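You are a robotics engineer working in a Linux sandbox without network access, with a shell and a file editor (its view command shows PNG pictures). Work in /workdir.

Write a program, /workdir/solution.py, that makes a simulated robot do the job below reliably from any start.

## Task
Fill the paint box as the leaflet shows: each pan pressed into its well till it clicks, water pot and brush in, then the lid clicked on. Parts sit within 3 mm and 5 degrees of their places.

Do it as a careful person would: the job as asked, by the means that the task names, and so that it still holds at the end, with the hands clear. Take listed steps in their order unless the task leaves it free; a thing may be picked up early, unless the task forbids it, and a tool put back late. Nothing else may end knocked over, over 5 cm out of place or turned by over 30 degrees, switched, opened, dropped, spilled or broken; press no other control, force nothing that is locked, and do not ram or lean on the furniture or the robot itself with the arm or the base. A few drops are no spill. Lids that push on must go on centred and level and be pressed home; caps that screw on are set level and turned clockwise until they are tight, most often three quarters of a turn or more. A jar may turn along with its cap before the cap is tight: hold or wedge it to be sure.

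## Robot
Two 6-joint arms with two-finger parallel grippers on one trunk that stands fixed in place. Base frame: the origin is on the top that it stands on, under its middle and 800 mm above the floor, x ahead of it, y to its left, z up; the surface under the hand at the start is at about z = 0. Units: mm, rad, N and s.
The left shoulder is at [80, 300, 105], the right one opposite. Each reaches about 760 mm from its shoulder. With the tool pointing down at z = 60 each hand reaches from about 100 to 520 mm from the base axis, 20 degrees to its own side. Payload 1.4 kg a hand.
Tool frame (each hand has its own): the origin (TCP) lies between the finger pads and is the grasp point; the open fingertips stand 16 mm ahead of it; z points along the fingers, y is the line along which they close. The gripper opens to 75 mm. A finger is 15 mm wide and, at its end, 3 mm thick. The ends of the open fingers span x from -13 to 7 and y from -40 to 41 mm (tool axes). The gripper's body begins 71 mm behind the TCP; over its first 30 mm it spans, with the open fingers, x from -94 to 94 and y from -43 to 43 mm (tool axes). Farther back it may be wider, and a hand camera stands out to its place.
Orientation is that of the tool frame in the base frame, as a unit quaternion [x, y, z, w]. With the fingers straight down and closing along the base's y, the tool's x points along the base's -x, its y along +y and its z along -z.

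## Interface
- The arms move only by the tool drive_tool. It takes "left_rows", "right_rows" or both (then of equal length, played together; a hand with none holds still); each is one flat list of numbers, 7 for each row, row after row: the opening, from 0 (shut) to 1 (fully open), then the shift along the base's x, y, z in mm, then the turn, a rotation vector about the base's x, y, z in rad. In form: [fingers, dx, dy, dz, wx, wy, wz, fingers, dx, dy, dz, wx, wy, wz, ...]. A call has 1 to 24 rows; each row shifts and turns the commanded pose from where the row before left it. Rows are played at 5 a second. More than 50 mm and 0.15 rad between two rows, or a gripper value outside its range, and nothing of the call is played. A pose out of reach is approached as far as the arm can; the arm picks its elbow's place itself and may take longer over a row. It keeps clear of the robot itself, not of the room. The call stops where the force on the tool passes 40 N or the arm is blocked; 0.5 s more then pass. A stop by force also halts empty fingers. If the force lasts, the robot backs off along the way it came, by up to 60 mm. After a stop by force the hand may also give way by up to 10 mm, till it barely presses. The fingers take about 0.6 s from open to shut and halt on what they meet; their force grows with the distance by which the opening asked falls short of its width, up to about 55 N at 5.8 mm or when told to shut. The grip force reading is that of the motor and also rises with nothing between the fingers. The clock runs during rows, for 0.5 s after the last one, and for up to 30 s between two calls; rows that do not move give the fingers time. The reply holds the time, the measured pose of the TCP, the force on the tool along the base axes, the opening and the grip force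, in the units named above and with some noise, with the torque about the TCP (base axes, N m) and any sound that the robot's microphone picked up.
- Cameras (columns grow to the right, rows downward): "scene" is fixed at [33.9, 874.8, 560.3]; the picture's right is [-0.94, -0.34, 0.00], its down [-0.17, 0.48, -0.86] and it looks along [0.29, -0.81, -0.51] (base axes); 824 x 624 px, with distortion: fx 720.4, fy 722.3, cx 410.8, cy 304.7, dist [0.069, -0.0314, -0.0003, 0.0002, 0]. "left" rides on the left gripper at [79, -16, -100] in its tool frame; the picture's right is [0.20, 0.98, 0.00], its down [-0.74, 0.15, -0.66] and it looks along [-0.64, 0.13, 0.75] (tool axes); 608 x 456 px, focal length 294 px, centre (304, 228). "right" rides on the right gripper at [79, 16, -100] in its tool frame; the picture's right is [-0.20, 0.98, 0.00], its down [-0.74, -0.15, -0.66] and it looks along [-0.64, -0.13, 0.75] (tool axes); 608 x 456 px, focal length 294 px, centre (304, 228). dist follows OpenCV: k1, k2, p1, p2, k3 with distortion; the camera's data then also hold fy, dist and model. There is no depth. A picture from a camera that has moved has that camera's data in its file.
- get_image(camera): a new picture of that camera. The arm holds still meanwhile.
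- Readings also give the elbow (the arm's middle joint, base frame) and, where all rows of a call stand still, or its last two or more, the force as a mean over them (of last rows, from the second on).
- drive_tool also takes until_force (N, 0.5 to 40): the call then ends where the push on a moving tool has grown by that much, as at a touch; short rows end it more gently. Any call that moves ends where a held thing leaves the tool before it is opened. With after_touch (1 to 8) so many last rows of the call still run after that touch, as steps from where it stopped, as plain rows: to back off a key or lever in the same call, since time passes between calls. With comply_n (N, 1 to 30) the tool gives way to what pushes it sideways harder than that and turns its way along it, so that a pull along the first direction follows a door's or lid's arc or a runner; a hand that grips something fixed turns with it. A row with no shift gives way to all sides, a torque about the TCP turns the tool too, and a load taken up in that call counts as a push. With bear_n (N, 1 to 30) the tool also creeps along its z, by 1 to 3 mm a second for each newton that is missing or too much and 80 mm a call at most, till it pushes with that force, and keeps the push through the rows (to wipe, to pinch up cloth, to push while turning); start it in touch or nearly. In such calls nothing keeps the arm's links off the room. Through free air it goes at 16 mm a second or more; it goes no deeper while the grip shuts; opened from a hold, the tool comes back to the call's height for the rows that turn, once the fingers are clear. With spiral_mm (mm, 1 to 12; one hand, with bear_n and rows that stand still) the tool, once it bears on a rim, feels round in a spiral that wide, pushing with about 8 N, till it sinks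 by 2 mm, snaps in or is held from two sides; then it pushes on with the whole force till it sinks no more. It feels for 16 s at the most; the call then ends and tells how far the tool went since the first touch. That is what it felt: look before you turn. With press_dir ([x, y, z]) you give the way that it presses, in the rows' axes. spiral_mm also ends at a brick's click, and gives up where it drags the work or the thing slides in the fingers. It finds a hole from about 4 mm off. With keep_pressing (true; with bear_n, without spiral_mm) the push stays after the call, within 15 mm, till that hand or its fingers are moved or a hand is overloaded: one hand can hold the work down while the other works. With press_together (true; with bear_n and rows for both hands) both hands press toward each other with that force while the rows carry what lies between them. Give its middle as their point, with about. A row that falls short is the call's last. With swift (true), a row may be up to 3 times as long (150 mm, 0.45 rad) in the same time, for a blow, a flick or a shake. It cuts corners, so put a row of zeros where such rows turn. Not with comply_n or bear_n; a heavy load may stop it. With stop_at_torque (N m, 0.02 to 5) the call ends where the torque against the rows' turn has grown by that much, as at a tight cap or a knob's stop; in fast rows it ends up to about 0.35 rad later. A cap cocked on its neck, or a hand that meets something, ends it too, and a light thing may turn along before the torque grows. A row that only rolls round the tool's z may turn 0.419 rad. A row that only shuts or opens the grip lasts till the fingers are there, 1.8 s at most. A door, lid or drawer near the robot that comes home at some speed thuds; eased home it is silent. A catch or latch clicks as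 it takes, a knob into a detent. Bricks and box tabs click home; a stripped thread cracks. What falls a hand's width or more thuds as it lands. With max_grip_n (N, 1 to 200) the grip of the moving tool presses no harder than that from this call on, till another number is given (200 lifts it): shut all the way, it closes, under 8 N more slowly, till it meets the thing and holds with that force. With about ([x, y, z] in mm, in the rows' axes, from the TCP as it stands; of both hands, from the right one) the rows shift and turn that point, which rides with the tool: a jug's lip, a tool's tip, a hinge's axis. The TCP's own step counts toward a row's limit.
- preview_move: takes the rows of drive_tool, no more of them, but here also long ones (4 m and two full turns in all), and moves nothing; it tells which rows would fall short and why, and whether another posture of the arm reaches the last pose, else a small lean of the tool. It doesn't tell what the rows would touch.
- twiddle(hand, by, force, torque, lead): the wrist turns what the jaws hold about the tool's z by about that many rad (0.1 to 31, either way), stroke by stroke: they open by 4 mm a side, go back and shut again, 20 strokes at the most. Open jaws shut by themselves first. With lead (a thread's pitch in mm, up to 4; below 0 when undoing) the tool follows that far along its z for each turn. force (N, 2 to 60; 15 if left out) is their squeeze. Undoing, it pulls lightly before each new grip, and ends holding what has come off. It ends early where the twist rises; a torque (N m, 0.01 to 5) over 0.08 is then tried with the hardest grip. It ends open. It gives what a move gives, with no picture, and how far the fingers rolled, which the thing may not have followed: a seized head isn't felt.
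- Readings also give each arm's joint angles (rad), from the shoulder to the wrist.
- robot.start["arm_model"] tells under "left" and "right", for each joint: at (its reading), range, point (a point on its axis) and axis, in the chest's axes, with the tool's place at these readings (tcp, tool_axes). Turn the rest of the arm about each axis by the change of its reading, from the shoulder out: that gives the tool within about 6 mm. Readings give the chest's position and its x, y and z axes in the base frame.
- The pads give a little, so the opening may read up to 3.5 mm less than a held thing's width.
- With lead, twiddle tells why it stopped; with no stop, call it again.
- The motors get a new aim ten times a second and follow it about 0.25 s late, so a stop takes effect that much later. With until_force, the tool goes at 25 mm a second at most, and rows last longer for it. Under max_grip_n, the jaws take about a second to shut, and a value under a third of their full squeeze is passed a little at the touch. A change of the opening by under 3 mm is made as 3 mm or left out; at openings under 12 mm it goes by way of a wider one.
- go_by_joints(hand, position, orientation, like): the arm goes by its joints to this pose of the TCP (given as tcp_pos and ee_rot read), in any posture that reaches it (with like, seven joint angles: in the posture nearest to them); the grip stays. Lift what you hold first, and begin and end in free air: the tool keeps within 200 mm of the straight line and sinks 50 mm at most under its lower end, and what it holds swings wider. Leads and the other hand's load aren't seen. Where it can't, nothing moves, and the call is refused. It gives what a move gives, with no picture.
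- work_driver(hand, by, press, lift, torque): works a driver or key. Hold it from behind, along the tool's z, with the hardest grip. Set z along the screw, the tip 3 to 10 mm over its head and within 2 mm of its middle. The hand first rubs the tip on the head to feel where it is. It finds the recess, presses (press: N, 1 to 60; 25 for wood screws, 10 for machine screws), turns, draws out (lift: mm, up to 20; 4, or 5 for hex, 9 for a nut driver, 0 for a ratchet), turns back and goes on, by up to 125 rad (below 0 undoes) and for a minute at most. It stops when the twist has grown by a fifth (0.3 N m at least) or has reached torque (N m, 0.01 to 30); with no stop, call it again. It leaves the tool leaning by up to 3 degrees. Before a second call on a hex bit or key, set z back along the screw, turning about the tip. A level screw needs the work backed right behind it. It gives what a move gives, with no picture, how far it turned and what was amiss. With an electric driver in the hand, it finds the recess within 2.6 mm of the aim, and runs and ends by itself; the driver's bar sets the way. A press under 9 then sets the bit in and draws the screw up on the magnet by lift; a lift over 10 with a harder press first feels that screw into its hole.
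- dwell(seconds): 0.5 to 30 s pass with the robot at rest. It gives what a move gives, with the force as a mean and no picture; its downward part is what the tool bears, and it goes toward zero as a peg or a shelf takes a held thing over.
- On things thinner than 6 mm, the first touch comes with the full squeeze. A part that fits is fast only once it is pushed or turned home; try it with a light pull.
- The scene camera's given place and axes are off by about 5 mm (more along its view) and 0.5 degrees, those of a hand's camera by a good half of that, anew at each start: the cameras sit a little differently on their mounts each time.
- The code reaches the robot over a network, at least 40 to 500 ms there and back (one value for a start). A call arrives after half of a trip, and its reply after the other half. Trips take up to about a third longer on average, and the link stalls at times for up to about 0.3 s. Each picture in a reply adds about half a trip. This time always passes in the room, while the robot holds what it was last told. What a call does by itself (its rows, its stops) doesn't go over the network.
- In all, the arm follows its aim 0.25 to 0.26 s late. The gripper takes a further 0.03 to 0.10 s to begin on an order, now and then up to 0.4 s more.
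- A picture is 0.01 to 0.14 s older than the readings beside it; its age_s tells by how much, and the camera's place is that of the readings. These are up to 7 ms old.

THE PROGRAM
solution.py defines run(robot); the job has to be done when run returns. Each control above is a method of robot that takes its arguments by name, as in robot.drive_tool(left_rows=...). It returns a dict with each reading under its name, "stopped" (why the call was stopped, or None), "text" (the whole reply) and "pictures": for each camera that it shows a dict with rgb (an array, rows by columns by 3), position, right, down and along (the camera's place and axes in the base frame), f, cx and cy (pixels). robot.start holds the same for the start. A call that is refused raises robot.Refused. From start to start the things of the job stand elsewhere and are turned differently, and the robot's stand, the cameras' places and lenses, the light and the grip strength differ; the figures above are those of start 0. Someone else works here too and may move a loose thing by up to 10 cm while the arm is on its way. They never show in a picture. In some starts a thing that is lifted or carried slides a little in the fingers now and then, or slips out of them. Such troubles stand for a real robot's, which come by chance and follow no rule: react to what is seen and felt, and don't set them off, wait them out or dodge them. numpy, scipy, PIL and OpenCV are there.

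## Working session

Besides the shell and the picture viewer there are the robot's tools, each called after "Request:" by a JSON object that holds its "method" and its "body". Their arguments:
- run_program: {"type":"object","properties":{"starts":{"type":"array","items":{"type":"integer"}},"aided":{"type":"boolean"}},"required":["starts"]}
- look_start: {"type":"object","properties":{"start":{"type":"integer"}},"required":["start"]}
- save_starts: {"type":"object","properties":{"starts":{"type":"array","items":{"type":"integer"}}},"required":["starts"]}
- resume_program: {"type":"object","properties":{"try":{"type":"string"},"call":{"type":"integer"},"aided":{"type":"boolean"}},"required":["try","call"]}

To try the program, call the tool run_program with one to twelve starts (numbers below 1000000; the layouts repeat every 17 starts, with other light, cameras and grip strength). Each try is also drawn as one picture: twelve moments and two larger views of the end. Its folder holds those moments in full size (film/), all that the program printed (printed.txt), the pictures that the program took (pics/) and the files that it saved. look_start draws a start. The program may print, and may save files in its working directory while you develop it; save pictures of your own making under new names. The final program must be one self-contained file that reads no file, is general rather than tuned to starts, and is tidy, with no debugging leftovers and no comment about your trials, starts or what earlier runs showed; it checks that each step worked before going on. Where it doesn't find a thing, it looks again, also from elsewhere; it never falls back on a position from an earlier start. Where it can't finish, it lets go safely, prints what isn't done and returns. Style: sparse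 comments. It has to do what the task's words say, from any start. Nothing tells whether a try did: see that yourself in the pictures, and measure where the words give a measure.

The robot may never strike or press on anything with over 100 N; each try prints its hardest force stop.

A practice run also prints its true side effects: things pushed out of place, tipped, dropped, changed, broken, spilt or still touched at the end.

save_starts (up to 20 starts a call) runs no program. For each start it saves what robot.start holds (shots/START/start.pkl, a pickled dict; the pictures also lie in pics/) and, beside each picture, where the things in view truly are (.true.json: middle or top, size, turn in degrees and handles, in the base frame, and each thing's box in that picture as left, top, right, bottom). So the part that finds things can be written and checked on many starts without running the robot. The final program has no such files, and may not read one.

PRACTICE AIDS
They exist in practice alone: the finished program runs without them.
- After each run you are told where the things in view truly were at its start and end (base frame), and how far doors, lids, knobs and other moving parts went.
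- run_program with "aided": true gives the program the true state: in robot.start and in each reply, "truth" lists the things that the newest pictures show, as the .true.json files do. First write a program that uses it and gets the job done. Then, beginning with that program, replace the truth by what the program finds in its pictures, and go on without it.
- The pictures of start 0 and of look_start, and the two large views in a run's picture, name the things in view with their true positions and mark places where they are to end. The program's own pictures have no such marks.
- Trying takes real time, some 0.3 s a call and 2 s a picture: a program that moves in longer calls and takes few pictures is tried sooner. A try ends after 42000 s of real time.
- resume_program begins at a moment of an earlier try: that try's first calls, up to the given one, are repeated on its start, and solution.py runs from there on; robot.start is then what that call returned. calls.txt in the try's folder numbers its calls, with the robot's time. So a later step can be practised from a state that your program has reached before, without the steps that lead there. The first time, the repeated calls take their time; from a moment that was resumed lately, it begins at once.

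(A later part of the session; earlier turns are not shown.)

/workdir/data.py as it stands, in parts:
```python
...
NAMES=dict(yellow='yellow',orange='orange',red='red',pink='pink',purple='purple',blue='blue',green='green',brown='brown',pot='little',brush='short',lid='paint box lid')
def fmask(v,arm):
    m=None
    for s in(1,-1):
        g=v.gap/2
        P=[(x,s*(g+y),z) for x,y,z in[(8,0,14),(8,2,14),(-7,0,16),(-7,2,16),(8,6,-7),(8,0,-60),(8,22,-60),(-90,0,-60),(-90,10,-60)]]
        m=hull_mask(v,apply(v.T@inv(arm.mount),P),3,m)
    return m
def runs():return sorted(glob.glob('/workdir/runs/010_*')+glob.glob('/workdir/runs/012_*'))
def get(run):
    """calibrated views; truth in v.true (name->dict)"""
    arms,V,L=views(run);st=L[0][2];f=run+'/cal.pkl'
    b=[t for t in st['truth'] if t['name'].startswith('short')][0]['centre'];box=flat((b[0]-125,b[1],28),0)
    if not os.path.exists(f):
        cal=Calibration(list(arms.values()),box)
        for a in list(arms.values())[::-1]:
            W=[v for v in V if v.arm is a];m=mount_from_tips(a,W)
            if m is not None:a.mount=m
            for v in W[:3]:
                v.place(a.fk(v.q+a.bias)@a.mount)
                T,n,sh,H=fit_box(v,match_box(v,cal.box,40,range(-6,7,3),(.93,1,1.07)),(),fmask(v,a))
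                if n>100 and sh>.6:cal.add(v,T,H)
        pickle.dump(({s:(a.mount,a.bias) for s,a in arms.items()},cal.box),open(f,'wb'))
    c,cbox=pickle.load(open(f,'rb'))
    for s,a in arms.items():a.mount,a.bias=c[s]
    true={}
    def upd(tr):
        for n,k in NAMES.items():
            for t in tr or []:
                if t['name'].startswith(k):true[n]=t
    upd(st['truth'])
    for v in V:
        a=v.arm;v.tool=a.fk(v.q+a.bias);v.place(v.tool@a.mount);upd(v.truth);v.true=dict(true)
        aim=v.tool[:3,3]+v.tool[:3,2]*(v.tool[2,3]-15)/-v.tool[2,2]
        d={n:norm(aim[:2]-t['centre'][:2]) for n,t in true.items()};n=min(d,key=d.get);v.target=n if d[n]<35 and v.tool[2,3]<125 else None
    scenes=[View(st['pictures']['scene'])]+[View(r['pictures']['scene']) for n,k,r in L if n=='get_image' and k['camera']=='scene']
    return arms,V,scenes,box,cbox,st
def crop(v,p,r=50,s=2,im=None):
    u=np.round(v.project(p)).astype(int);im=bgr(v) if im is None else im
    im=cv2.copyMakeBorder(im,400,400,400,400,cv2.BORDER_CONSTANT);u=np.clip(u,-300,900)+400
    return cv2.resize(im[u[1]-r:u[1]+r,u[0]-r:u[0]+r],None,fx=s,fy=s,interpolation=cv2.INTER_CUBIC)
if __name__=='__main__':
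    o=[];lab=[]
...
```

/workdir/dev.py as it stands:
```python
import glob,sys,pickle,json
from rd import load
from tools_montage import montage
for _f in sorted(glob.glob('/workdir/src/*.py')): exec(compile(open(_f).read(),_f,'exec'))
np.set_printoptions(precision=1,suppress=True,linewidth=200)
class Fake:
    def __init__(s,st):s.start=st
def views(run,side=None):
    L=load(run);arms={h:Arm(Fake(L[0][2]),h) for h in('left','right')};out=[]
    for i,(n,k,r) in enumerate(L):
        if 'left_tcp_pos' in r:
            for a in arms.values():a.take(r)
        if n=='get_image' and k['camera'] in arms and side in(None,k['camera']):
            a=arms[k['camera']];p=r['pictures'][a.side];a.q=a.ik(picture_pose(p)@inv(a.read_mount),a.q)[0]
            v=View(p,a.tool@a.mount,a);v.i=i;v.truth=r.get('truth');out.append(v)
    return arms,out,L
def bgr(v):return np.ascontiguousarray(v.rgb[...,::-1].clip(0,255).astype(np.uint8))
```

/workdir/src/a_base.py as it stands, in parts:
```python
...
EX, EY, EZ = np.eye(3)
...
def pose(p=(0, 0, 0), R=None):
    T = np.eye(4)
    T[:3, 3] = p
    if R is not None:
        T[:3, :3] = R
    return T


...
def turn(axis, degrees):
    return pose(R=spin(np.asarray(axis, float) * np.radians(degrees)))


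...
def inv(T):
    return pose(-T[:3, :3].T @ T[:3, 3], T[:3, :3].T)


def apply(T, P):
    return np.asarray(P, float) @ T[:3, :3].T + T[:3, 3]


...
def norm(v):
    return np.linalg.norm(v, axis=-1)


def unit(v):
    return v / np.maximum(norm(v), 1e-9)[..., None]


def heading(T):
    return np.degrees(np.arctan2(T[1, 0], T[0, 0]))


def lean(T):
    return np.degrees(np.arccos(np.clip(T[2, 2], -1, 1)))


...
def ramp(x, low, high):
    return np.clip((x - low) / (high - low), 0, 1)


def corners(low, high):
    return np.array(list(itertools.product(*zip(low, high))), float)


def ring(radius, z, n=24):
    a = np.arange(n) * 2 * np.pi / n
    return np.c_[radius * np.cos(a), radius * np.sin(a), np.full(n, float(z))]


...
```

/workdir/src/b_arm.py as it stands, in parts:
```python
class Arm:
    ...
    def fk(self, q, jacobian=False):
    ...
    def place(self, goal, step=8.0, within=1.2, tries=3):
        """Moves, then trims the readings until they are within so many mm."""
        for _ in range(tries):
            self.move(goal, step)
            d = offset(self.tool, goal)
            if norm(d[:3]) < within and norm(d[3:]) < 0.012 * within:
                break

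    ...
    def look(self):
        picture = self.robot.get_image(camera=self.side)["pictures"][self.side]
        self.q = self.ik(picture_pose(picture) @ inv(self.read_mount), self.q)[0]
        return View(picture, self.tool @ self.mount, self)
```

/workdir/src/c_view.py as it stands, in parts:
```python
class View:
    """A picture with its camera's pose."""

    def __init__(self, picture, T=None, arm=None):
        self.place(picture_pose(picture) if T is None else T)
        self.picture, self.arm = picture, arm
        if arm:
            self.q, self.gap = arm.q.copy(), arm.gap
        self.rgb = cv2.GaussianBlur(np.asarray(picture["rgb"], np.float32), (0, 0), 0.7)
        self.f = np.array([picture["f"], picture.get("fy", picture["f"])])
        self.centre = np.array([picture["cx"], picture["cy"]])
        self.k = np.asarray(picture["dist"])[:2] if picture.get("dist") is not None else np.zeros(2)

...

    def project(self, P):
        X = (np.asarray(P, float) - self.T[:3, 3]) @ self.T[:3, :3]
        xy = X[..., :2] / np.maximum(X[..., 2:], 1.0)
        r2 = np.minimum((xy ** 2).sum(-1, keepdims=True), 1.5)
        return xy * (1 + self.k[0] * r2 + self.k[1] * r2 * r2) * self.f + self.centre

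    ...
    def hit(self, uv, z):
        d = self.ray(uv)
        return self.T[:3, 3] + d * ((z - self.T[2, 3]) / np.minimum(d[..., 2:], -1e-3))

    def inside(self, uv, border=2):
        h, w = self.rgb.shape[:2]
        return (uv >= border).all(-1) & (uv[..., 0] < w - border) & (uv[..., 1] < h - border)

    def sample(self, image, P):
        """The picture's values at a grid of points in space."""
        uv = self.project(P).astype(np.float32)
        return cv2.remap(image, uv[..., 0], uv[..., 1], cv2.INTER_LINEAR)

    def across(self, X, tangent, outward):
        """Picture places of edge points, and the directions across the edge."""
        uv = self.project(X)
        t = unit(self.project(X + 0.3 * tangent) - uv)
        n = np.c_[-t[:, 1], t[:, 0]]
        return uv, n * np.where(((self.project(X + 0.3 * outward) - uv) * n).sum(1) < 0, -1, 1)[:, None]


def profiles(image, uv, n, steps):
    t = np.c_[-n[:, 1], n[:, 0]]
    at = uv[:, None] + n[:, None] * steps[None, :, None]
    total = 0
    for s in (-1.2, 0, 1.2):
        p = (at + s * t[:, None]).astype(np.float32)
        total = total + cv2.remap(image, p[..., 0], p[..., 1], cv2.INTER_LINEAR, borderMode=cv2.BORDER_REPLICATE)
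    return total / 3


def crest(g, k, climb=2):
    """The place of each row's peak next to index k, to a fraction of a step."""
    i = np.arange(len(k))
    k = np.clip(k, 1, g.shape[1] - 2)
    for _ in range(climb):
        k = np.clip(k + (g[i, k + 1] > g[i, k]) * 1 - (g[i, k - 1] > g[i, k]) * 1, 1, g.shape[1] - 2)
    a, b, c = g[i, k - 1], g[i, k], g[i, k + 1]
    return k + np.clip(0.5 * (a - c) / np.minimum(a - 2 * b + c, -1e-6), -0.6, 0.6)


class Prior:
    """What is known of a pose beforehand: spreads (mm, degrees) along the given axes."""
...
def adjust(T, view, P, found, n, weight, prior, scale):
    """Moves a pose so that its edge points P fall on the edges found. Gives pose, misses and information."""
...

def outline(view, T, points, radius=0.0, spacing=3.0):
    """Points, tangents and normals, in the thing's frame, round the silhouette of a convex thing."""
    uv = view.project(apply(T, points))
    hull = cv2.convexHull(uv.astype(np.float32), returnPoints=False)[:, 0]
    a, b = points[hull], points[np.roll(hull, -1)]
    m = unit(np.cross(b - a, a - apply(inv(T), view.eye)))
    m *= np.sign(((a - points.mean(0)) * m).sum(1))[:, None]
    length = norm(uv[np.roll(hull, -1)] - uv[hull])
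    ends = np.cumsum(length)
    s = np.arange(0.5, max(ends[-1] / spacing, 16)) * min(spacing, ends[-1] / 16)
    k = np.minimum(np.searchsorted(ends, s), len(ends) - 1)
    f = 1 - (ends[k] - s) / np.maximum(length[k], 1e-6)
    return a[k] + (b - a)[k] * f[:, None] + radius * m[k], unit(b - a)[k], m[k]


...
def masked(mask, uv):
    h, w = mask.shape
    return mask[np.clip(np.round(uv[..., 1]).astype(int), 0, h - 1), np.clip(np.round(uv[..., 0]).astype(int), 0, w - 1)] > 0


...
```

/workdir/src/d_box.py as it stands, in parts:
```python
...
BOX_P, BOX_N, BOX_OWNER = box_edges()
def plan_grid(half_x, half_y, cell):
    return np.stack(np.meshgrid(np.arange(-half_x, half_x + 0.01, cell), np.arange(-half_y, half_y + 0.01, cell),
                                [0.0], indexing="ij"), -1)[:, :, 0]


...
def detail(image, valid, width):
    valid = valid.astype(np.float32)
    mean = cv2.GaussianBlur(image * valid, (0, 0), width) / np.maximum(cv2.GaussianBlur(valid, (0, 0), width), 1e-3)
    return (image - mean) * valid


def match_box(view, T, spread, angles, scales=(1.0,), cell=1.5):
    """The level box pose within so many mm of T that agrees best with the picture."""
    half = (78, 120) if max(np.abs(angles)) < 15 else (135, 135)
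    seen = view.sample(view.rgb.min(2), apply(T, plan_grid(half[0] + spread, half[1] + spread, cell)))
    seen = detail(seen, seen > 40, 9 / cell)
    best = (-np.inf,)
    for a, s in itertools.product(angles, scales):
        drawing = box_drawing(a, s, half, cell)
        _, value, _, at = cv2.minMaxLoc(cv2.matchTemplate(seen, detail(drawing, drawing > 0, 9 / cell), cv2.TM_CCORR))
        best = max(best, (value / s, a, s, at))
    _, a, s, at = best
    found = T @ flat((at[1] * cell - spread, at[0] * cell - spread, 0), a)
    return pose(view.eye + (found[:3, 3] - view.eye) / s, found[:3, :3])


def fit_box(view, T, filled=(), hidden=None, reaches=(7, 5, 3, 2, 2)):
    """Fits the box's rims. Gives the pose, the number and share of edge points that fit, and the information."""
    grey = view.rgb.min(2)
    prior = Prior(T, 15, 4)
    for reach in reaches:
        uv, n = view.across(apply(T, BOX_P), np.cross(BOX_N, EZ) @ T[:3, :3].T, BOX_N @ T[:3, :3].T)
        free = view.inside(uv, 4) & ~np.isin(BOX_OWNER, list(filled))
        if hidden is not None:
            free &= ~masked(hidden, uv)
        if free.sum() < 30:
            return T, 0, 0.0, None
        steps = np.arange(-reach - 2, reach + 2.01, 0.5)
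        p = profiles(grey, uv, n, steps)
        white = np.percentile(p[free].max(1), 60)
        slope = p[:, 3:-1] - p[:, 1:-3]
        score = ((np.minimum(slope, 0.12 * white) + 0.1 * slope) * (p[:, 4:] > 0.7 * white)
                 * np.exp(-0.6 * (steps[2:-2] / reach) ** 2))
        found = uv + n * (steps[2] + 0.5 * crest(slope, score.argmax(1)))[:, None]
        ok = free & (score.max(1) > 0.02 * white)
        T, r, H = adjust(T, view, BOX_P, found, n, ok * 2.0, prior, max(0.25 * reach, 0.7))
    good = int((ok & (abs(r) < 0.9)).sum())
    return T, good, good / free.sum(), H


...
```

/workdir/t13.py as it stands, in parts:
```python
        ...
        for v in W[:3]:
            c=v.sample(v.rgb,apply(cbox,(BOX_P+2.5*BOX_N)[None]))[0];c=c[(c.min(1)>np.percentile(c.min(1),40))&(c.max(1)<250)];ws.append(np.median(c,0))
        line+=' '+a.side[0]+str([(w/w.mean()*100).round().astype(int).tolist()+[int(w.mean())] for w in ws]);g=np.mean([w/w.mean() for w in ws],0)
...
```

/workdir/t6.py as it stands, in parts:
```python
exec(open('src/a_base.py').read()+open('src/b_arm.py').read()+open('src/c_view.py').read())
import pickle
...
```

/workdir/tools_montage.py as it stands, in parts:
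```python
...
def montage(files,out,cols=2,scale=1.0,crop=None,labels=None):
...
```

View /workdir/tmp/m.png

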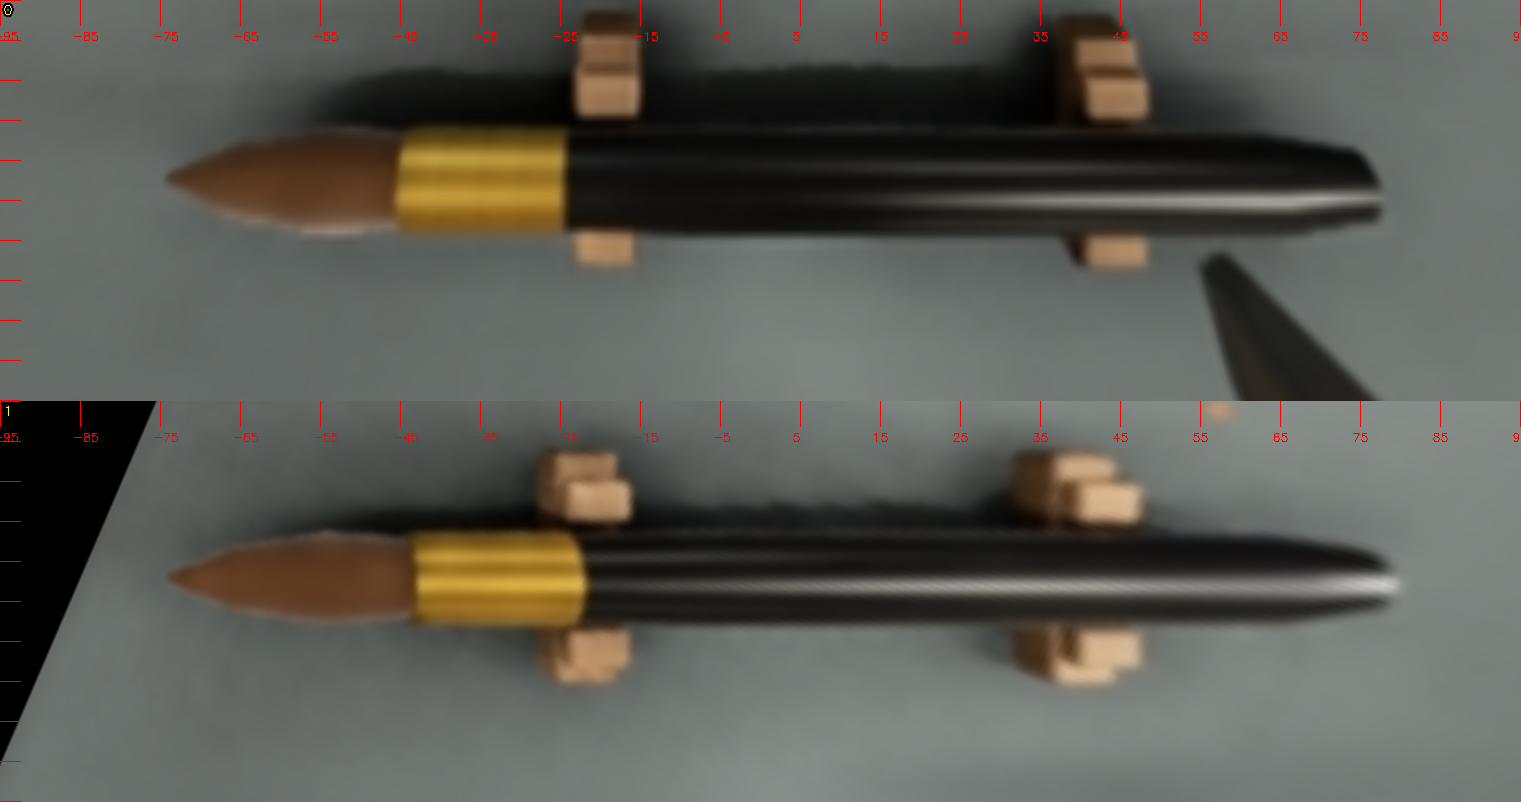

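```bash
cd /workdir; sed -i 's/c=v.sample(v.rgb,apply(cbox,(BOX_P+2.5\*BOX_N)\[None\]))\[0\];c=c\[(c.min(1)>np.percentile(c.min(1),40))&(c.max(1)<250)\]/c=v.sample(v.rgb,apply(cbox,plan_grid(56,98,2))).reshape(-1,3);c=c[(c.min(1)>120)\&(c.max(1)<245)]/' t13.py && python t13.py
```

```text
22 l[[103, 101, 96, 216], [103, 101, 95, 195], [103, 101, 96, 212]] r[[96, 102, 101, 224], [96, 102, 101, 221], [96, 103, 101, 212]]
26 l[[99, 101, 100, 217], [99, 102, 99, 207], [99, 102, 99, 197]] r[[101, 102, 97, 212], [102, 102, 97, 214], [101, 102, 97, 208]]
17 l[[101, 100, 98, 201], [101, 100, 98, 208], [101, 100, 98, 196]] r[[100, 102, 98, 216], [100, 102, 98, 217], [100, 102, 98, 211]]
18 l[[102, 101, 97, 224], [102, 101, 97, 190], [102, 101, 98, 218]] r[[98, 102, 100, 227], [98, 102, 100, 212], [98, 102, 100, 214]]
20 l[[97, 102, 101, 215], [97, 102, 101, 211], [97, 102, 101, 216]] r[[96, 101, 103, 215], [96, 101, 102, 207], [96, 101, 103, 204]]
23 l[[99, 101, 101, 216], [99, 101, 101, 193], [99, 101, 101, 220]] r[[102, 100, 98, 226], [102, 101, 98, 210], [101, 101, 98, 218]]
29 l[[98, 102, 100, 225], [98, 102, 100, 224], [98, 102, 100, 225]] r[[96, 102, 102, 203], [96, 102, 102, 215], [96, 102, 102, 198]]
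30 l[[104, 101, 95, 220], [104, 101, 95, 200], [104, 101, 95, 213]] r[[105, 101, 94, 209], [105, 101, 94, 208], [105, 101, 94, 209]]
32 l[[99, 101, 100, 197], [100, 101, 99, 189], [100, 101, 99, 213]] r[[104, 101, 95, 192], [104, 101, 95, 182], [104, 101, 95, 203]]
33 l[[101, 101, 98, 208], [101, 101, 98, 187], [101, 101, 98, 202]] r[[101, 101, 98, 203], [101, 101, 98, 209], [101, 101, 98, 212]]
yellow  10 min [51. 53. 54. 41. 48. 57. 50. 77. 80.] 
           max [58. 60. 60. 64. 69. 78. 97. 97. 99.]
orange  14 min [20. 21. 23. 42. 48. 73. 48. 67. 71.] 
           max [26. 30. 31. 74. 80. 91. 81. 92. 94.]
red     11 min [ 0.  1.  3. 61. 67. 76. 28. 57. 63.] 
           max [ 2.  3.  7. 75. 82. 93. 65. 86. 89.]
pink    11 min [-35. -32. -30.  18.  19.  31.  44.  65.  74.] 
           max [-26. -24. -13.  32.  42.  46.  84.  94.  97.]
purple  11 min [263. 265. 266.  47.  55.  60.  22.  40.  47.] 
           max [267. 268. 270.  57.  66.  73.  55.  69.  75.]
blue    12 min [226. 227. 228.  53.  60.  76.  32.  40.  50.] 
           max [228. 229. 230.  74.  79.  86.  60.  76.  83.]
green   14 min [101. 114. 116.  45.  52.  55.  21.  35.  42.] 
           max [118. 119. 121.  58.  62.  77.  60.  64.  70.]
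brown   14 min [15. 18. 22. 40. 43. 46.  9. 11. 16.] 
           max [22. 23. 24. 62. 74. 82. 39. 42. 49.]
pot     18 min [164. 175. 180.  38.  51.  80.   1.   8.  31.] 
           max [178. 184. 188.  55.  83.  96.   8.  26.  63.]
lid     20 min [23. 24. 26. 47. 54. 62. 31. 43. 53.] 
           max [28. 30. 33. 61. 69. 80. 64. 79. 87.]
wood    38 min [31. 33. 36. 26. 30. 39. 14. 47. 63.] 
           max [38. 42. 43. 38. 47. 65. 65. 78. 85.]
mat     51 min [ 27.  39. 197.   0.   4.  13.  17.  34.  52.] 
           max [199. 204. 335.  21.  26.  29.  78.  82.  99.]
```

```bash
cd /workdir; python - <<'E'
s=open('src/c_view.py').read()
s=s[:s.index("def profiles(")]
s=s.replace('''class View:
    """A picture with its camera's pose."""

    def __init__(self, picture, T=None, arm=None):''','''# hue and its spread, least saturation, range of brightness
PAINTS = {"yellow": (58, 11, 0.33, 0.1, 2), "orange": (21, 10.5, 0.38, 0.22, 2), "red": (0, 11, 0.42, 0.08, 2),
          "pink": (-30, 19, 0.12, 0.2, 2), "purple": (268, 21, 0.28, 0.06, 2), "blue": (229, 16, 0.38, 0.06, 2),
          "green": (118, 36, 0.28, 0.06, 2), "brown": (16, 11.5, 0.27, 0.05, 0.62), "teal": (178, 24, 0.33, -1, 2),
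          "gold": (44, 10, 0.55, 0.2, 2), "knob": (23, 10.5, 0.36, 0.2, 2), "black": (0, 360, -1, -1, 0.2)}


class View:
    """A picture with its camera's pose."""

    def __init__(self, picture, T=None, arm=None):''')
s=s.replace('''        self.k = np.asarray''','''        self.hidden = np.zeros(self.rgb.shape[:2], np.uint8)
        self.balance(np.ones(3))
        self.k = np.asarray''')
s=s.replace('''    def project(self, P):''','''    def balance(self, white):
        self.hsv, self.maps = cv2.cvtColor((self.rgb / white / 255).astype(np.float32), cv2.COLOR_RGB2HSV), {}

    def paint(self, name):
        """How far each pixel has this colour, from 0 to 1."""
        if name not in self.maps:
            h, s, v = cv2.split(self.hsv)
            if name == "white":
                share = ramp(-s, -0.3, -0.17) * ramp(v / cv2.blur(v, (61, 61)).clip(0.1, 0.6), 0.3, 1.3)
            else:
                hue, spread, saturation, dark, bright = PAINTS[name]
                share = (ramp(-abs((h - hue + 180) % 360 - 180), -1.25 * spread, -0.75 * spread)
                         * ramp(s - saturation, -0.06, 0.06) * ramp(v - dark, -0.04, 0.04) * ramp(bright - v, -0.06, 0.06))
            self.maps[name] = share.astype(np.float32)
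        return self.maps[name]

    def hide(self, X, grow=2):
        """Marks what lies behind the hull of these points."""
        X = X[(X - self.eye) @ self.T[:3, 2] > 5]
        if len(X) > 2:
            hull = cv2.convexHull(np.round(np.clip(self.project(X), -3000, 3000) * 8).astype(np.int32))
            cv2.fillConvexPoly(self.hidden, hull, 1, shift=3)
            cv2.polylines(self.hidden, [hull], True, 1, 2 * grow + 1, shift=3)

    def shows(self, uv, border=3):
        h, w = self.hidden.shape
        u, v = np.round(uv[..., 0]).astype(int), np.round(uv[..., 1]).astype(int)
        inside = (u >= border) & (v >= border) & (u < w - border) & (v < h - border)
        return inside & (self.hidden[np.clip(v, 0, h - 1), np.clip(u, 0, w - 1)] == 0)

    def project(self, P):''')
i=s.index("    def inside(");j=s.index("    def sample(");s=s[:i]+s[j:]
s+='''def profiles(image, uv, n, steps, smear=1.2):
    """The picture along lines across an edge, averaged along the edge."""
    t = np.c_[-n[:, 1], n[:, 0]]
    along = np.arange(-smear, smear + 0.01, 1.2)
    at = uv[:, None] + n[:, None] * steps[:, None] + (t * along[:, None, None])[:, :, None]
    at = at.reshape(-1, len(steps), 2).astype(np.float32)
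    values = cv2.remap(image, at[..., 0], at[..., 1], cv2.INTER_LINEAR, borderMode=cv2.BORDER_REPLICATE)
    return values.reshape(len(along), len(uv), *values.shape[1:]).mean(0)


'''
o=open('src/c_view.py').read()
s+=o[o.index("def crest("):o.index("def outline(")].rstrip()+"\n\n\n"
open('src/c_view.py','w').write(s)
s=open('src/d_box.py').read()
s=s.replace("def fit_box(view, T, filled=(), hidden=None, reaches","def fit_box(view, T, filled=(), reaches")
s=s.replace('''        free = view.inside(uv, 4) & ~np.isin(BOX_OWNER, list(filled))
        if hidden is not None:
            free &= ~masked(hidden, uv)
''','''        free = view.shows(uv, 4) & ~np.isin(BOX_OWNER, list(filled))
''')
s=s.replace("    seen = detail(seen, seen > 40, 9 / cell)","    seen = detail(seen, seen > 40, 9 / cell)")
open('src/d_box.py','w').write(s)
s=open('src/b_arm.py').read()
s=s.replace('''        return View(picture, self.tool @ self.mount, self)
''','''        return self.view(picture)

    def view(self, picture):
        view = View(picture, self.tool @ self.mount, self)
        for side in (1, -1):
            view.hide(apply(self.tool, (FINGER + [0, self.gap / 2, 0]) * [1, side, 1]), 3)
        view.hide(apply(self.tool, corners((-94, -60, -64), (2, 60, -75))), 3)
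        return view
''')
s='''FINGER = np.array([(8, 0, 14), (8, 2, 14), (-7, 0, 16), (-7, 2, 16), (8, 6, -7), (8, 0, -60), (8, 22, -60),
                   (-90, 0, -60), (-90, 10, -60)], float)  # corners, in the tool's frame with the jaws shut


'''+s
open('src/b_arm.py','w').write(s)
E
cat > src/e_things.py <<'E'
class Part:
    """A convex piece of a thing: the hull of some points, grown by a radius. Parts are stacked along z."""

    def __init__(self, paint, points, radius=0.0):
        self.paint, self.points, self.radius = paint, np.asarray(points, float), radius
        self.low, self.high = self.points[:, 2].min() - radius, self.points[:, 2].max() + radius
        self.middle = self.points.mean(0)
        self.hull = self.points + np.sign(self.points - self.middle) * 0.8 * radius

    def outline(self, view, T, spacing=3.0):
        """Points, tangents and normals round the silhouette, in the thing's frame."""
        uv = view.project(apply(T, self.points))
        hull = cv2.convexHull(uv.astype(np.float32), returnPoints=False)[:, 0]
        a, b = self.points[hull], self.points[np.roll(hull, -1)]
        m = unit(np.cross(b - a, a - apply(inv(T), view.eye)))
        m *= np.sign(((a - self.middle) * m).sum(1))[:, None]
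        length = norm(uv[np.roll(hull, -1)] - uv[hull])
        ends = np.cumsum(length)
        count = int(np.clip(ends[-1] / spacing, 16, 200))
        s = (np.arange(count) + 0.5) * ends[-1] / count
        k = np.minimum(np.searchsorted(ends, s), len(ends) - 1)
        f = 1 - (ends[k] - s) / np.maximum(length[k], 1e-6)
        return a[k] + (b - a)[k] * f[:, None] + self.radius * m[k], unit(b - a)[k], m[k]


def lathe(*rings):
    return np.vstack([ring(radius, z, 20) for radius, z in rings])


def depth_in(polygon, uv):
    """How far points lie inside a convex polygon."""
    hull = cv2.convexHull(polygon.astype(np.float32))[:, 0]
    t = unit(np.roll(hull, -1, 0) - hull)
    return (t[:, 0] * (uv[:, None, 1] - hull[:, 1]) - t[:, 1] * (uv[:, None, 0] - hull[:, 0])).min(1)


def turns(axis, degrees):
    return np.array([turn(axis, a) for a in degrees])


def products(A, B):
    return (np.asarray(A)[:, None] @ np.asarray(B)[None]).reshape(-1, 4, 4)


class Thing:
    """Something to be put into the box, and how it looks. Its first part is the one that is searched for."""

    parts, creases, tone = (), None, (0, 2)
    height = 14.0  # of the first part over the bench, as a first guess

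    def __init__(self, name):
        self.name, self.T, self.quality, self.done = name, None, 0.0, False

    def ordered(self, view, T):
        z = apply(inv(T), view.eye)[2]
        return sorted(self.parts, key=lambda part: max(part.low - z, z - part.high))

    def edges(self, view, T):
        """The edges in view, as (paint or None, points, tangents, normals)."""
        found, covers = [], []
        for part in self.ordered(view, T):
            P, t, m = part.outline(view, T)
            uv = view.project(apply(T, P))
            keep = np.all([depth_in(cover, uv) < -0.7 for cover in covers] + [np.ones(len(P), bool)], 0)
            found.append((None if part.paint in ("white", "black") else part.paint, P[keep], t[keep], m[keep]))
            covers.append(uv)
        if self.creases and apply(inv(T), view.eye)[2] > self.creases.high + 25:
            P, t, m = self.creases.outline(view, T)
            keep = depth_in(covers[0], view.project(apply(T, P))) > 2.2
            found.append((None, P[keep], t[keep], m[keep]))
        return [edges for edges in found if len(edges[1])]

    def cover(self, view, T):
        """How the picture's colours agree with a pose: sum, count, and the pixels of the first part."""
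        parts = self.ordered(view, T)[::-1]
        hulls = [view.project(apply(T, part.hull)) for part in parts]
        low = np.maximum(np.vstack(hulls).min(0), 0).astype(int)
        high = np.minimum(np.vstack(hulls).max(0) + 2, view.hidden.shape[::-1]).astype(int)
        if (high <= low).any():
            return 0.0, 0, np.zeros((0, 2), int)
        patch = np.s_[low[1]:high[1], low[0]:high[0]]
        labels = np.zeros(view.hidden[patch].shape, np.uint8)
        for part, uv in zip(parts, hulls):
            cv2.fillConvexPoly(labels, cv2.convexHull(np.round((uv - low) * 8).astype(np.int32)),
                               1 + self.parts.index(part), shift=3)
        labels[view.hidden[patch] > 0] = 0
        total = sum((2 * view.paint(part.paint)[patch][labels == i + 1] - 1).sum() for i, part in enumerate(self.parts))
        return float(total), int((labels > 0).sum()), np.argwhere(labels == 1)[:, ::-1] + low

    def find_edges(self, view, T, reach):
        """Edge points, where the picture has them, the way across, their weight and whether they can be seen."""
        steps = np.arange(-reach - 3, reach + 3.01, 0.5)
        near = np.exp(-0.5 * (steps[6:-6] / reach) ** 2)
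        rows = []
        for paint, P, t, m in self.edges(view, T):
            uv, n = view.across(apply(T, P), t @ T[:3, :3].T, m @ T[:3, :3].T)
            C, i = profiles(view.rgb, uv, n, steps), np.arange(len(P))
            if paint:
                total = np.cumsum(profiles(view.paint(paint), uv, n, steps), 1)
                strength = (2 * total[:, 6:-6] - total[:, :-12] - total[:, 12:]) / 6
            else:
                strength = norm(C[:, 4:-8] - C[:, 8:-4])
                strength = strength / (strength + 25)
            k = (strength * near).argmax(1)
            contrast = unit(C[i, k + 3] - C[i, k + 10])
            slope = ((C[:, :-2] - C[:, 2:]) * contrast[:, None]).sum(-1)
            found = uv + n * (steps[1] + 0.5 * crest(slope, k + 5))[:, None]
            weight = np.full(len(P), 1.0 if paint else 0.5) * view.shows(uv)
            rows.append((P, found, n, weight, ramp(strength[i, k], 0.1, 0.3)))
        return [np.concatenate(column) for column in zip(*rows)]

    def fit(self, view, T, prior, reaches=(6, 4, 3, 2)):
        """Refines a pose. Gives it with a mark from 0 to 1."""
        for reach in reaches:
            P, found, n, weight, clear = self.find_edges(view, T, reach)
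            T, r, _ = adjust(T, view, P, found, n, 1.5 * weight * clear, prior, max(0.35 * reach, 1.0))
        edges = (weight * clear * np.exp(-0.5 * (r / 0.8) ** 2)).sum() / max(weight.sum(), 0.3 * len(weight))
        total, count, own = self.cover(view, T)
        if len(own) < 12:
            return T, 0.0
        value = np.percentile(view.hsv[own[:, 1], own[:, 0], 2], 70)
        tone = ramp(value - self.tone[0], -0.08, 0.04) * ramp(self.tone[1] - value, -0.08, 0.04)
        return T, float(edges * tone * ramp(total / count, -0.4, 0.8))

    def blobs(self, view):
        """Middles of the patches of the first part's colour that have about its size."""
        part, found = self.parts[0], []
        size = np.sort(np.ptp(part.hull, axis=0))
        for level in (0.5, 0.85):
            mask = ((view.paint(part.paint) > level) & (view.hidden == 0)).astype(np.uint8)
            _, _, stats, middles = cv2.connectedComponentsWithStats(cv2.morphologyEx(mask, cv2.MORPH_OPEN, np.ones((3, 3))))
            for (_, _, w, h, area), uv in zip(stats[1:], middles[1:]):
                p = view.hit(uv, self.height)
                scale = view.f[0] / ((p - view.eye) @ view.T[:3, 2])
                if (area > 25 and 0.35 * size[0] * size[1] < area / scale ** 2 < 3 * size[1] * size[2] and on_bench(p)
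                        and max(w, h) / scale < 2.6 * size[2] and all(norm(uv - other) > 4 * scale for other in found)):
                    found.append(uv)
        return found

    def sight(self, view, uv, tries=2):
        """The best pose for a patch of colour, and its mark."""
        p = view.hit(uv, self.height)
        seeds = []
        for R in self.attitudes:
            T = pose(p) @ R @ pose(-self.parts[0].middle)
            own = self.cover(view, T)[2]
            if len(own):
                T = pose(p - view.hit(own.mean(0), self.height)) @ T
                seeds.append((self.cover(view, T)[0], len(seeds), T))
        best, rank = (None, 0.0), -1.0
        for _, _, T in sorted(seeds, reverse=True)[:tries]:
            T, mark = self.fit(view, T, Prior(T, (20, 20, 6), 12))
            if mark > rank:
                best, rank = (T, mark), mark
        return best


def on_bench(p):
    return 90 < p[0] < 620 and abs(p[1]) < 640


def leanings(degrees, count):
    return [turn((np.cos(a), np.sin(a), 0), degrees) for a in np.arange(count) * 2 * np.pi / count]


class Pan(Thing):
    half = np.array([11, 16.5, 8])
    creases = Part(None, corners((-10, -15.5, 7.5), (10, 15.5, 7.5))[::2])
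    attitudes = np.vstack([products([np.eye(4)] + leanings(26, 6), turns(EZ, range(0, 180, 20))),
                           products(turns(EZ, range(0, 360, 20)), [turn(EY, 90), turn(EX, 90)]),
                           products(turns(EZ, range(0, 180, 30)), [turn(EY, 180)])])

    def __init__(self, name):
        super().__init__(name)
        self.parts = (Part(name, corners((-9, -14.5, -1.2), (9, 14.5, 6.5)), 1.5),
                      Part("white", corners((-10.5, -16, -7.5), (10.5, 16, -2.5)), 0.5))
        self.tone = {"orange": (0.55, 2), "brown": (0, 0.55)}.get(name, (0, 2))


class Pot(Thing):
    half = np.array([18, 18, 13.5])
    parts = (Part("teal", lathe((17.3, -12.8), (17.3, 12.8)), 0.7),)
    creases = Part(None, ring(16, 13.2))
    attitudes = np.array([np.eye(4)] + leanings(28, 8) + leanings(90, 16))
    height = 20.0


class Brush(Thing):
    half = np.array([6, 6, 75])
    parts = (Part("gold", lathe((5.8, -45), (5.8, -25))), Part("black", lathe((6, -25), (6, 62), (3.8, 73), (2, 75))),
             Part("brown", lathe((0.5, -75), (3.7, -66), (5.7, -55), (5.5, -45))))
    attitudes = np.array(leanings(90, 72))
    height = 21.0


class Lid(Thing):
    half = np.array([62.5, 105, 17.5])
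    parts = (Part("knob", lathe((10.5, 18), (10.5, 36)), 1.5),)
    creases = Part(None, ring(11.5, 37))
    attitudes = np.array([np.eye(4)])
    height = 54.0


E
python - <<'E'
s=open('/workdir/data.py').read()
s=s.replace(s[s.index("def fmask"):s.index("def runs")],"")
s=s.replace("fit_box(v,match_box(v,cal.box,40,range(-6,7,3),(.93,1,1.07)),(),fmask(v,a))","fit_box(v,match_box(v,cal.box,40,range(-6,7,3),(.93,1,1.07)))")
s=s.replace("    true={}\n","""    def white(v,T):
        c=v.sample(v.rgb,apply(T,plan_grid(56,98,2))).reshape(-1,3);c=c[(c.min(1)>120)&(c.max(1)<245)];w=np.median(c,0);return w/w.mean()
    for a in arms.values():
        v=[v for v in V if v.arm is a][1];v.place(a.fk(v.q+a.bias)@a.mount);a.white=white(v,cbox)
    V0,V=V,[]
    for v in V0:
        a=v.arm;a.q,a.gap=v.q,v.gap;w=a.view(v.picture);w.truth,w.i=v.truth,v.i;w.balance(a.white);V.append(w)
    true={}
""")
s=s.replace("    return arms,V,scenes","    for v in scenes:v.balance(white(scenes[-1],box))\n    return arms,V,scenes")
s=s.replace("if __name__","""def thing(n):return {'pot':Pot,'brush':Brush,'lid':Lid}.get(n,Pan)(n)
def show(v,th,T,r=50,s=2.5,p=None):
    p=T[:3,3] if p is None else p
    im=crop(v,p,r,s);u=np.round(v.project(p))-r
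    if T is not None:
      for paint,P,t,m in th.edges(v,T):
        for x in (v.project(apply(T,P))-u+.5)*s-.5:cv2.circle(im,tuple(int(k*16) for k in x),12,(255,255,0) if paint else (0,0,255),-1,cv2.LINE_AA,4)
    return im
if __name__""")
open('/workdir/data.py','w').write(s)
E
cat > t14.py <<'E'
from data import *
import time
o=[];lab=[];t0=time.time()
for run in runs():
    arms,V,S,box,cbox,st=get(run)
    for v in V:
        n=v.target
        if n in(None,'brush','lid'):continue
        th=thing(n);t=v.true[n];B=[uv for uv in th.blobs(v) if norm(v.hit(uv,14)[:2]-t['centre'][:2])<45]
        R=[th.sight(v,uv,10) for uv in B]
        if not R:print(run[-2:],n,'none');o.append(crop(v,t['centre'],50,1.6));lab.append('none');continue
        T,m=max(R,key=lambda r:r[1]);dy=(heading(T)-t['yaw']+90)%180-90
        bad=abs(lean(T)-t['tilt'])>7 or m<.5 or abs(T[2,3]-t['centre'][2])>4
        print(run[-2:],f"{n:7} mark {m:.2f} dz {T[2,3]-t['centre'][2]:5.1f} lean {lean(T):5.1f}/{t['tilt']:2} dyaw {dy:5.1f}",'***'*int(bad))
        if bad or t['tilt']>80:o.append(show(v,th,T,45,2));lab.append(f"{run[-2:]} {m:.2f} {lean(T):.0f}/{t['tilt']}")
print(time.time()-t0);montage(o[:48],'tmp/m.png',8,labels=lab)
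E
python t14.py > tmp/o.txt; tail -1 tmp/o.txt; head -45 tmp/o.txt; grep -c '\*\*' tmp/o.txt; wc -l tmp/o.txt
```

```text
20.721766471862793
22 yellow  mark 0.68 dz  -2.2 lean   3.2/ 0 dyaw   1.0 
22 orange  mark 0.79 dz  -0.1 lean   3.7/ 0 dyaw   1.7 
22 red     mark 0.97 dz  -4.1 lean   2.3/ 0 dyaw   1.1 ***
22 pink    mark 0.94 dz   0.1 lean   3.7/ 0 dyaw   0.6 
22 purple  mark 0.93 dz  -2.6 lean   2.2/ 0 dyaw  -0.2 
22 blue    mark 0.88 dz  -5.3 lean   2.7/ 0 dyaw   1.3 ***
22 green   mark 0.93 dz  -5.5 lean   1.7/ 0 dyaw  -0.4 ***
22 brown   mark 0.89 dz  -3.4 lean  26.6/27 dyaw   0.6 
22 brown   mark 0.85 dz  -4.8 lean  26.5/27 dyaw   0.5 ***
22 pot     mark 0.82 dz  -2.5 lean   1.7/ 0 dyaw -63.4 
22 pot     mark 0.74 dz  -5.2 lean   2.1/ 0 dyaw -63.9 ***
26 yellow  mark 0.83 dz  -3.0 lean   4.5/ 0 dyaw   0.9 
26 orange  mark 0.59 dz   6.1 lean 105.2/90 dyaw -88.9 ***
26 orange  mark 0.53 dz   0.0 lean  98.5/90 dyaw -89.7 ***
26 red     mark 0.96 dz  -4.2 lean   0.9/ 0 dyaw   2.8 ***
26 pink    mark 0.83 dz  -2.4 lean   3.7/ 0 dyaw   3.2 
26 purple  mark 0.94 dz  -0.3 lean  22.5/22 dyaw   3.0 
26 purple  mark 0.91 dz   1.0 lean  21.4/22 dyaw  -1.1 
26 blue    mark 0.87 dz  -2.5 lean  35.9/35 dyaw   2.6 
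26 blue    mark 0.96 dz  -3.0 lean  36.2/35 dyaw   2.4 
26 green   mark 0.90 dz  -4.5 lean  22.7/24 dyaw   1.8 ***
26 green   mark 0.92 dz  -6.5 lean  22.9/24 dyaw   1.7 ***
26 brown   mark 0.78 dz  -1.0 lean  17.6/ 0 dyaw   2.4 ***
26 pot     mark 0.80 dz  -2.4 lean   1.4/ 0 dyaw -88.0 
26 pot     mark 0.66 dz  -4.7 lean   1.5/ 0 dyaw  84.9 ***
17 yellow  mark 0.86 dz  -1.4 lean   4.1/ 0 dyaw   0.9 
17 orange  mark 0.95 dz  -0.0 lean  24.3/34 dyaw   0.0 ***
17 orange  mark 0.91 dz  -2.0 lean  37.8/34 dyaw  -1.0 
17 red     mark 0.93 dz  -3.1 lean   6.4/ 0 dyaw   0.9 
17 pink    mark 0.60 dz  -1.4 lean  29.0/21 dyaw   7.2 ***
17 pink    mark 0.45 dz  -4.8 lean  19.1/21 dyaw   2.0 ***
17 purple  mark 0.94 dz  -4.4 lean   6.0/ 0 dyaw   1.2 ***
17 blue    mark 0.89 dz  -6.1 lean   4.6/ 0 dyaw   1.0 ***
17 green   mark 0.93 dz  -2.9 lean  22.7/21 dyaw   1.8 
17 green   mark 0.86 dz  -4.0 lean  22.0/21 dyaw   2.7 ***
17 brown   mark 0.82 dz  -4.1 lean  30.5/28 dyaw   1.3 ***
17 brown   mark 0.78 dz  -7.5 lean  25.3/28 dyaw   1.0 ***
18 yellow  mark 0.82 dz  -1.4 lean   7.1/ 0 dyaw  -0.1 ***
18 orange  mark 0.96 dz  -0.2 lean   2.5/ 0 dyaw  -0.7 
18 red     mark 0.84 dz   3.0 lean  29.7/ 0 dyaw  -0.8 ***
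18 pink    mark 0.84 dz  -1.5 lean   4.0/ 0 dyaw  -2.2 
18 purple  mark 0.92 dz  -3.7 lean   4.0/ 0 dyaw  -1.6 
18 blue    mark 0.97 dz  -2.8 lean  27.4/28 dyaw  -0.5 
18 blue    mark 0.94 dz  -3.2 lean  27.7/28 dyaw  -0.4 
18 green   mark 0.95 dz  -2.3 lean   1.8/ 0 dyaw  -1.4 
41
116 tmp/o.txt
```

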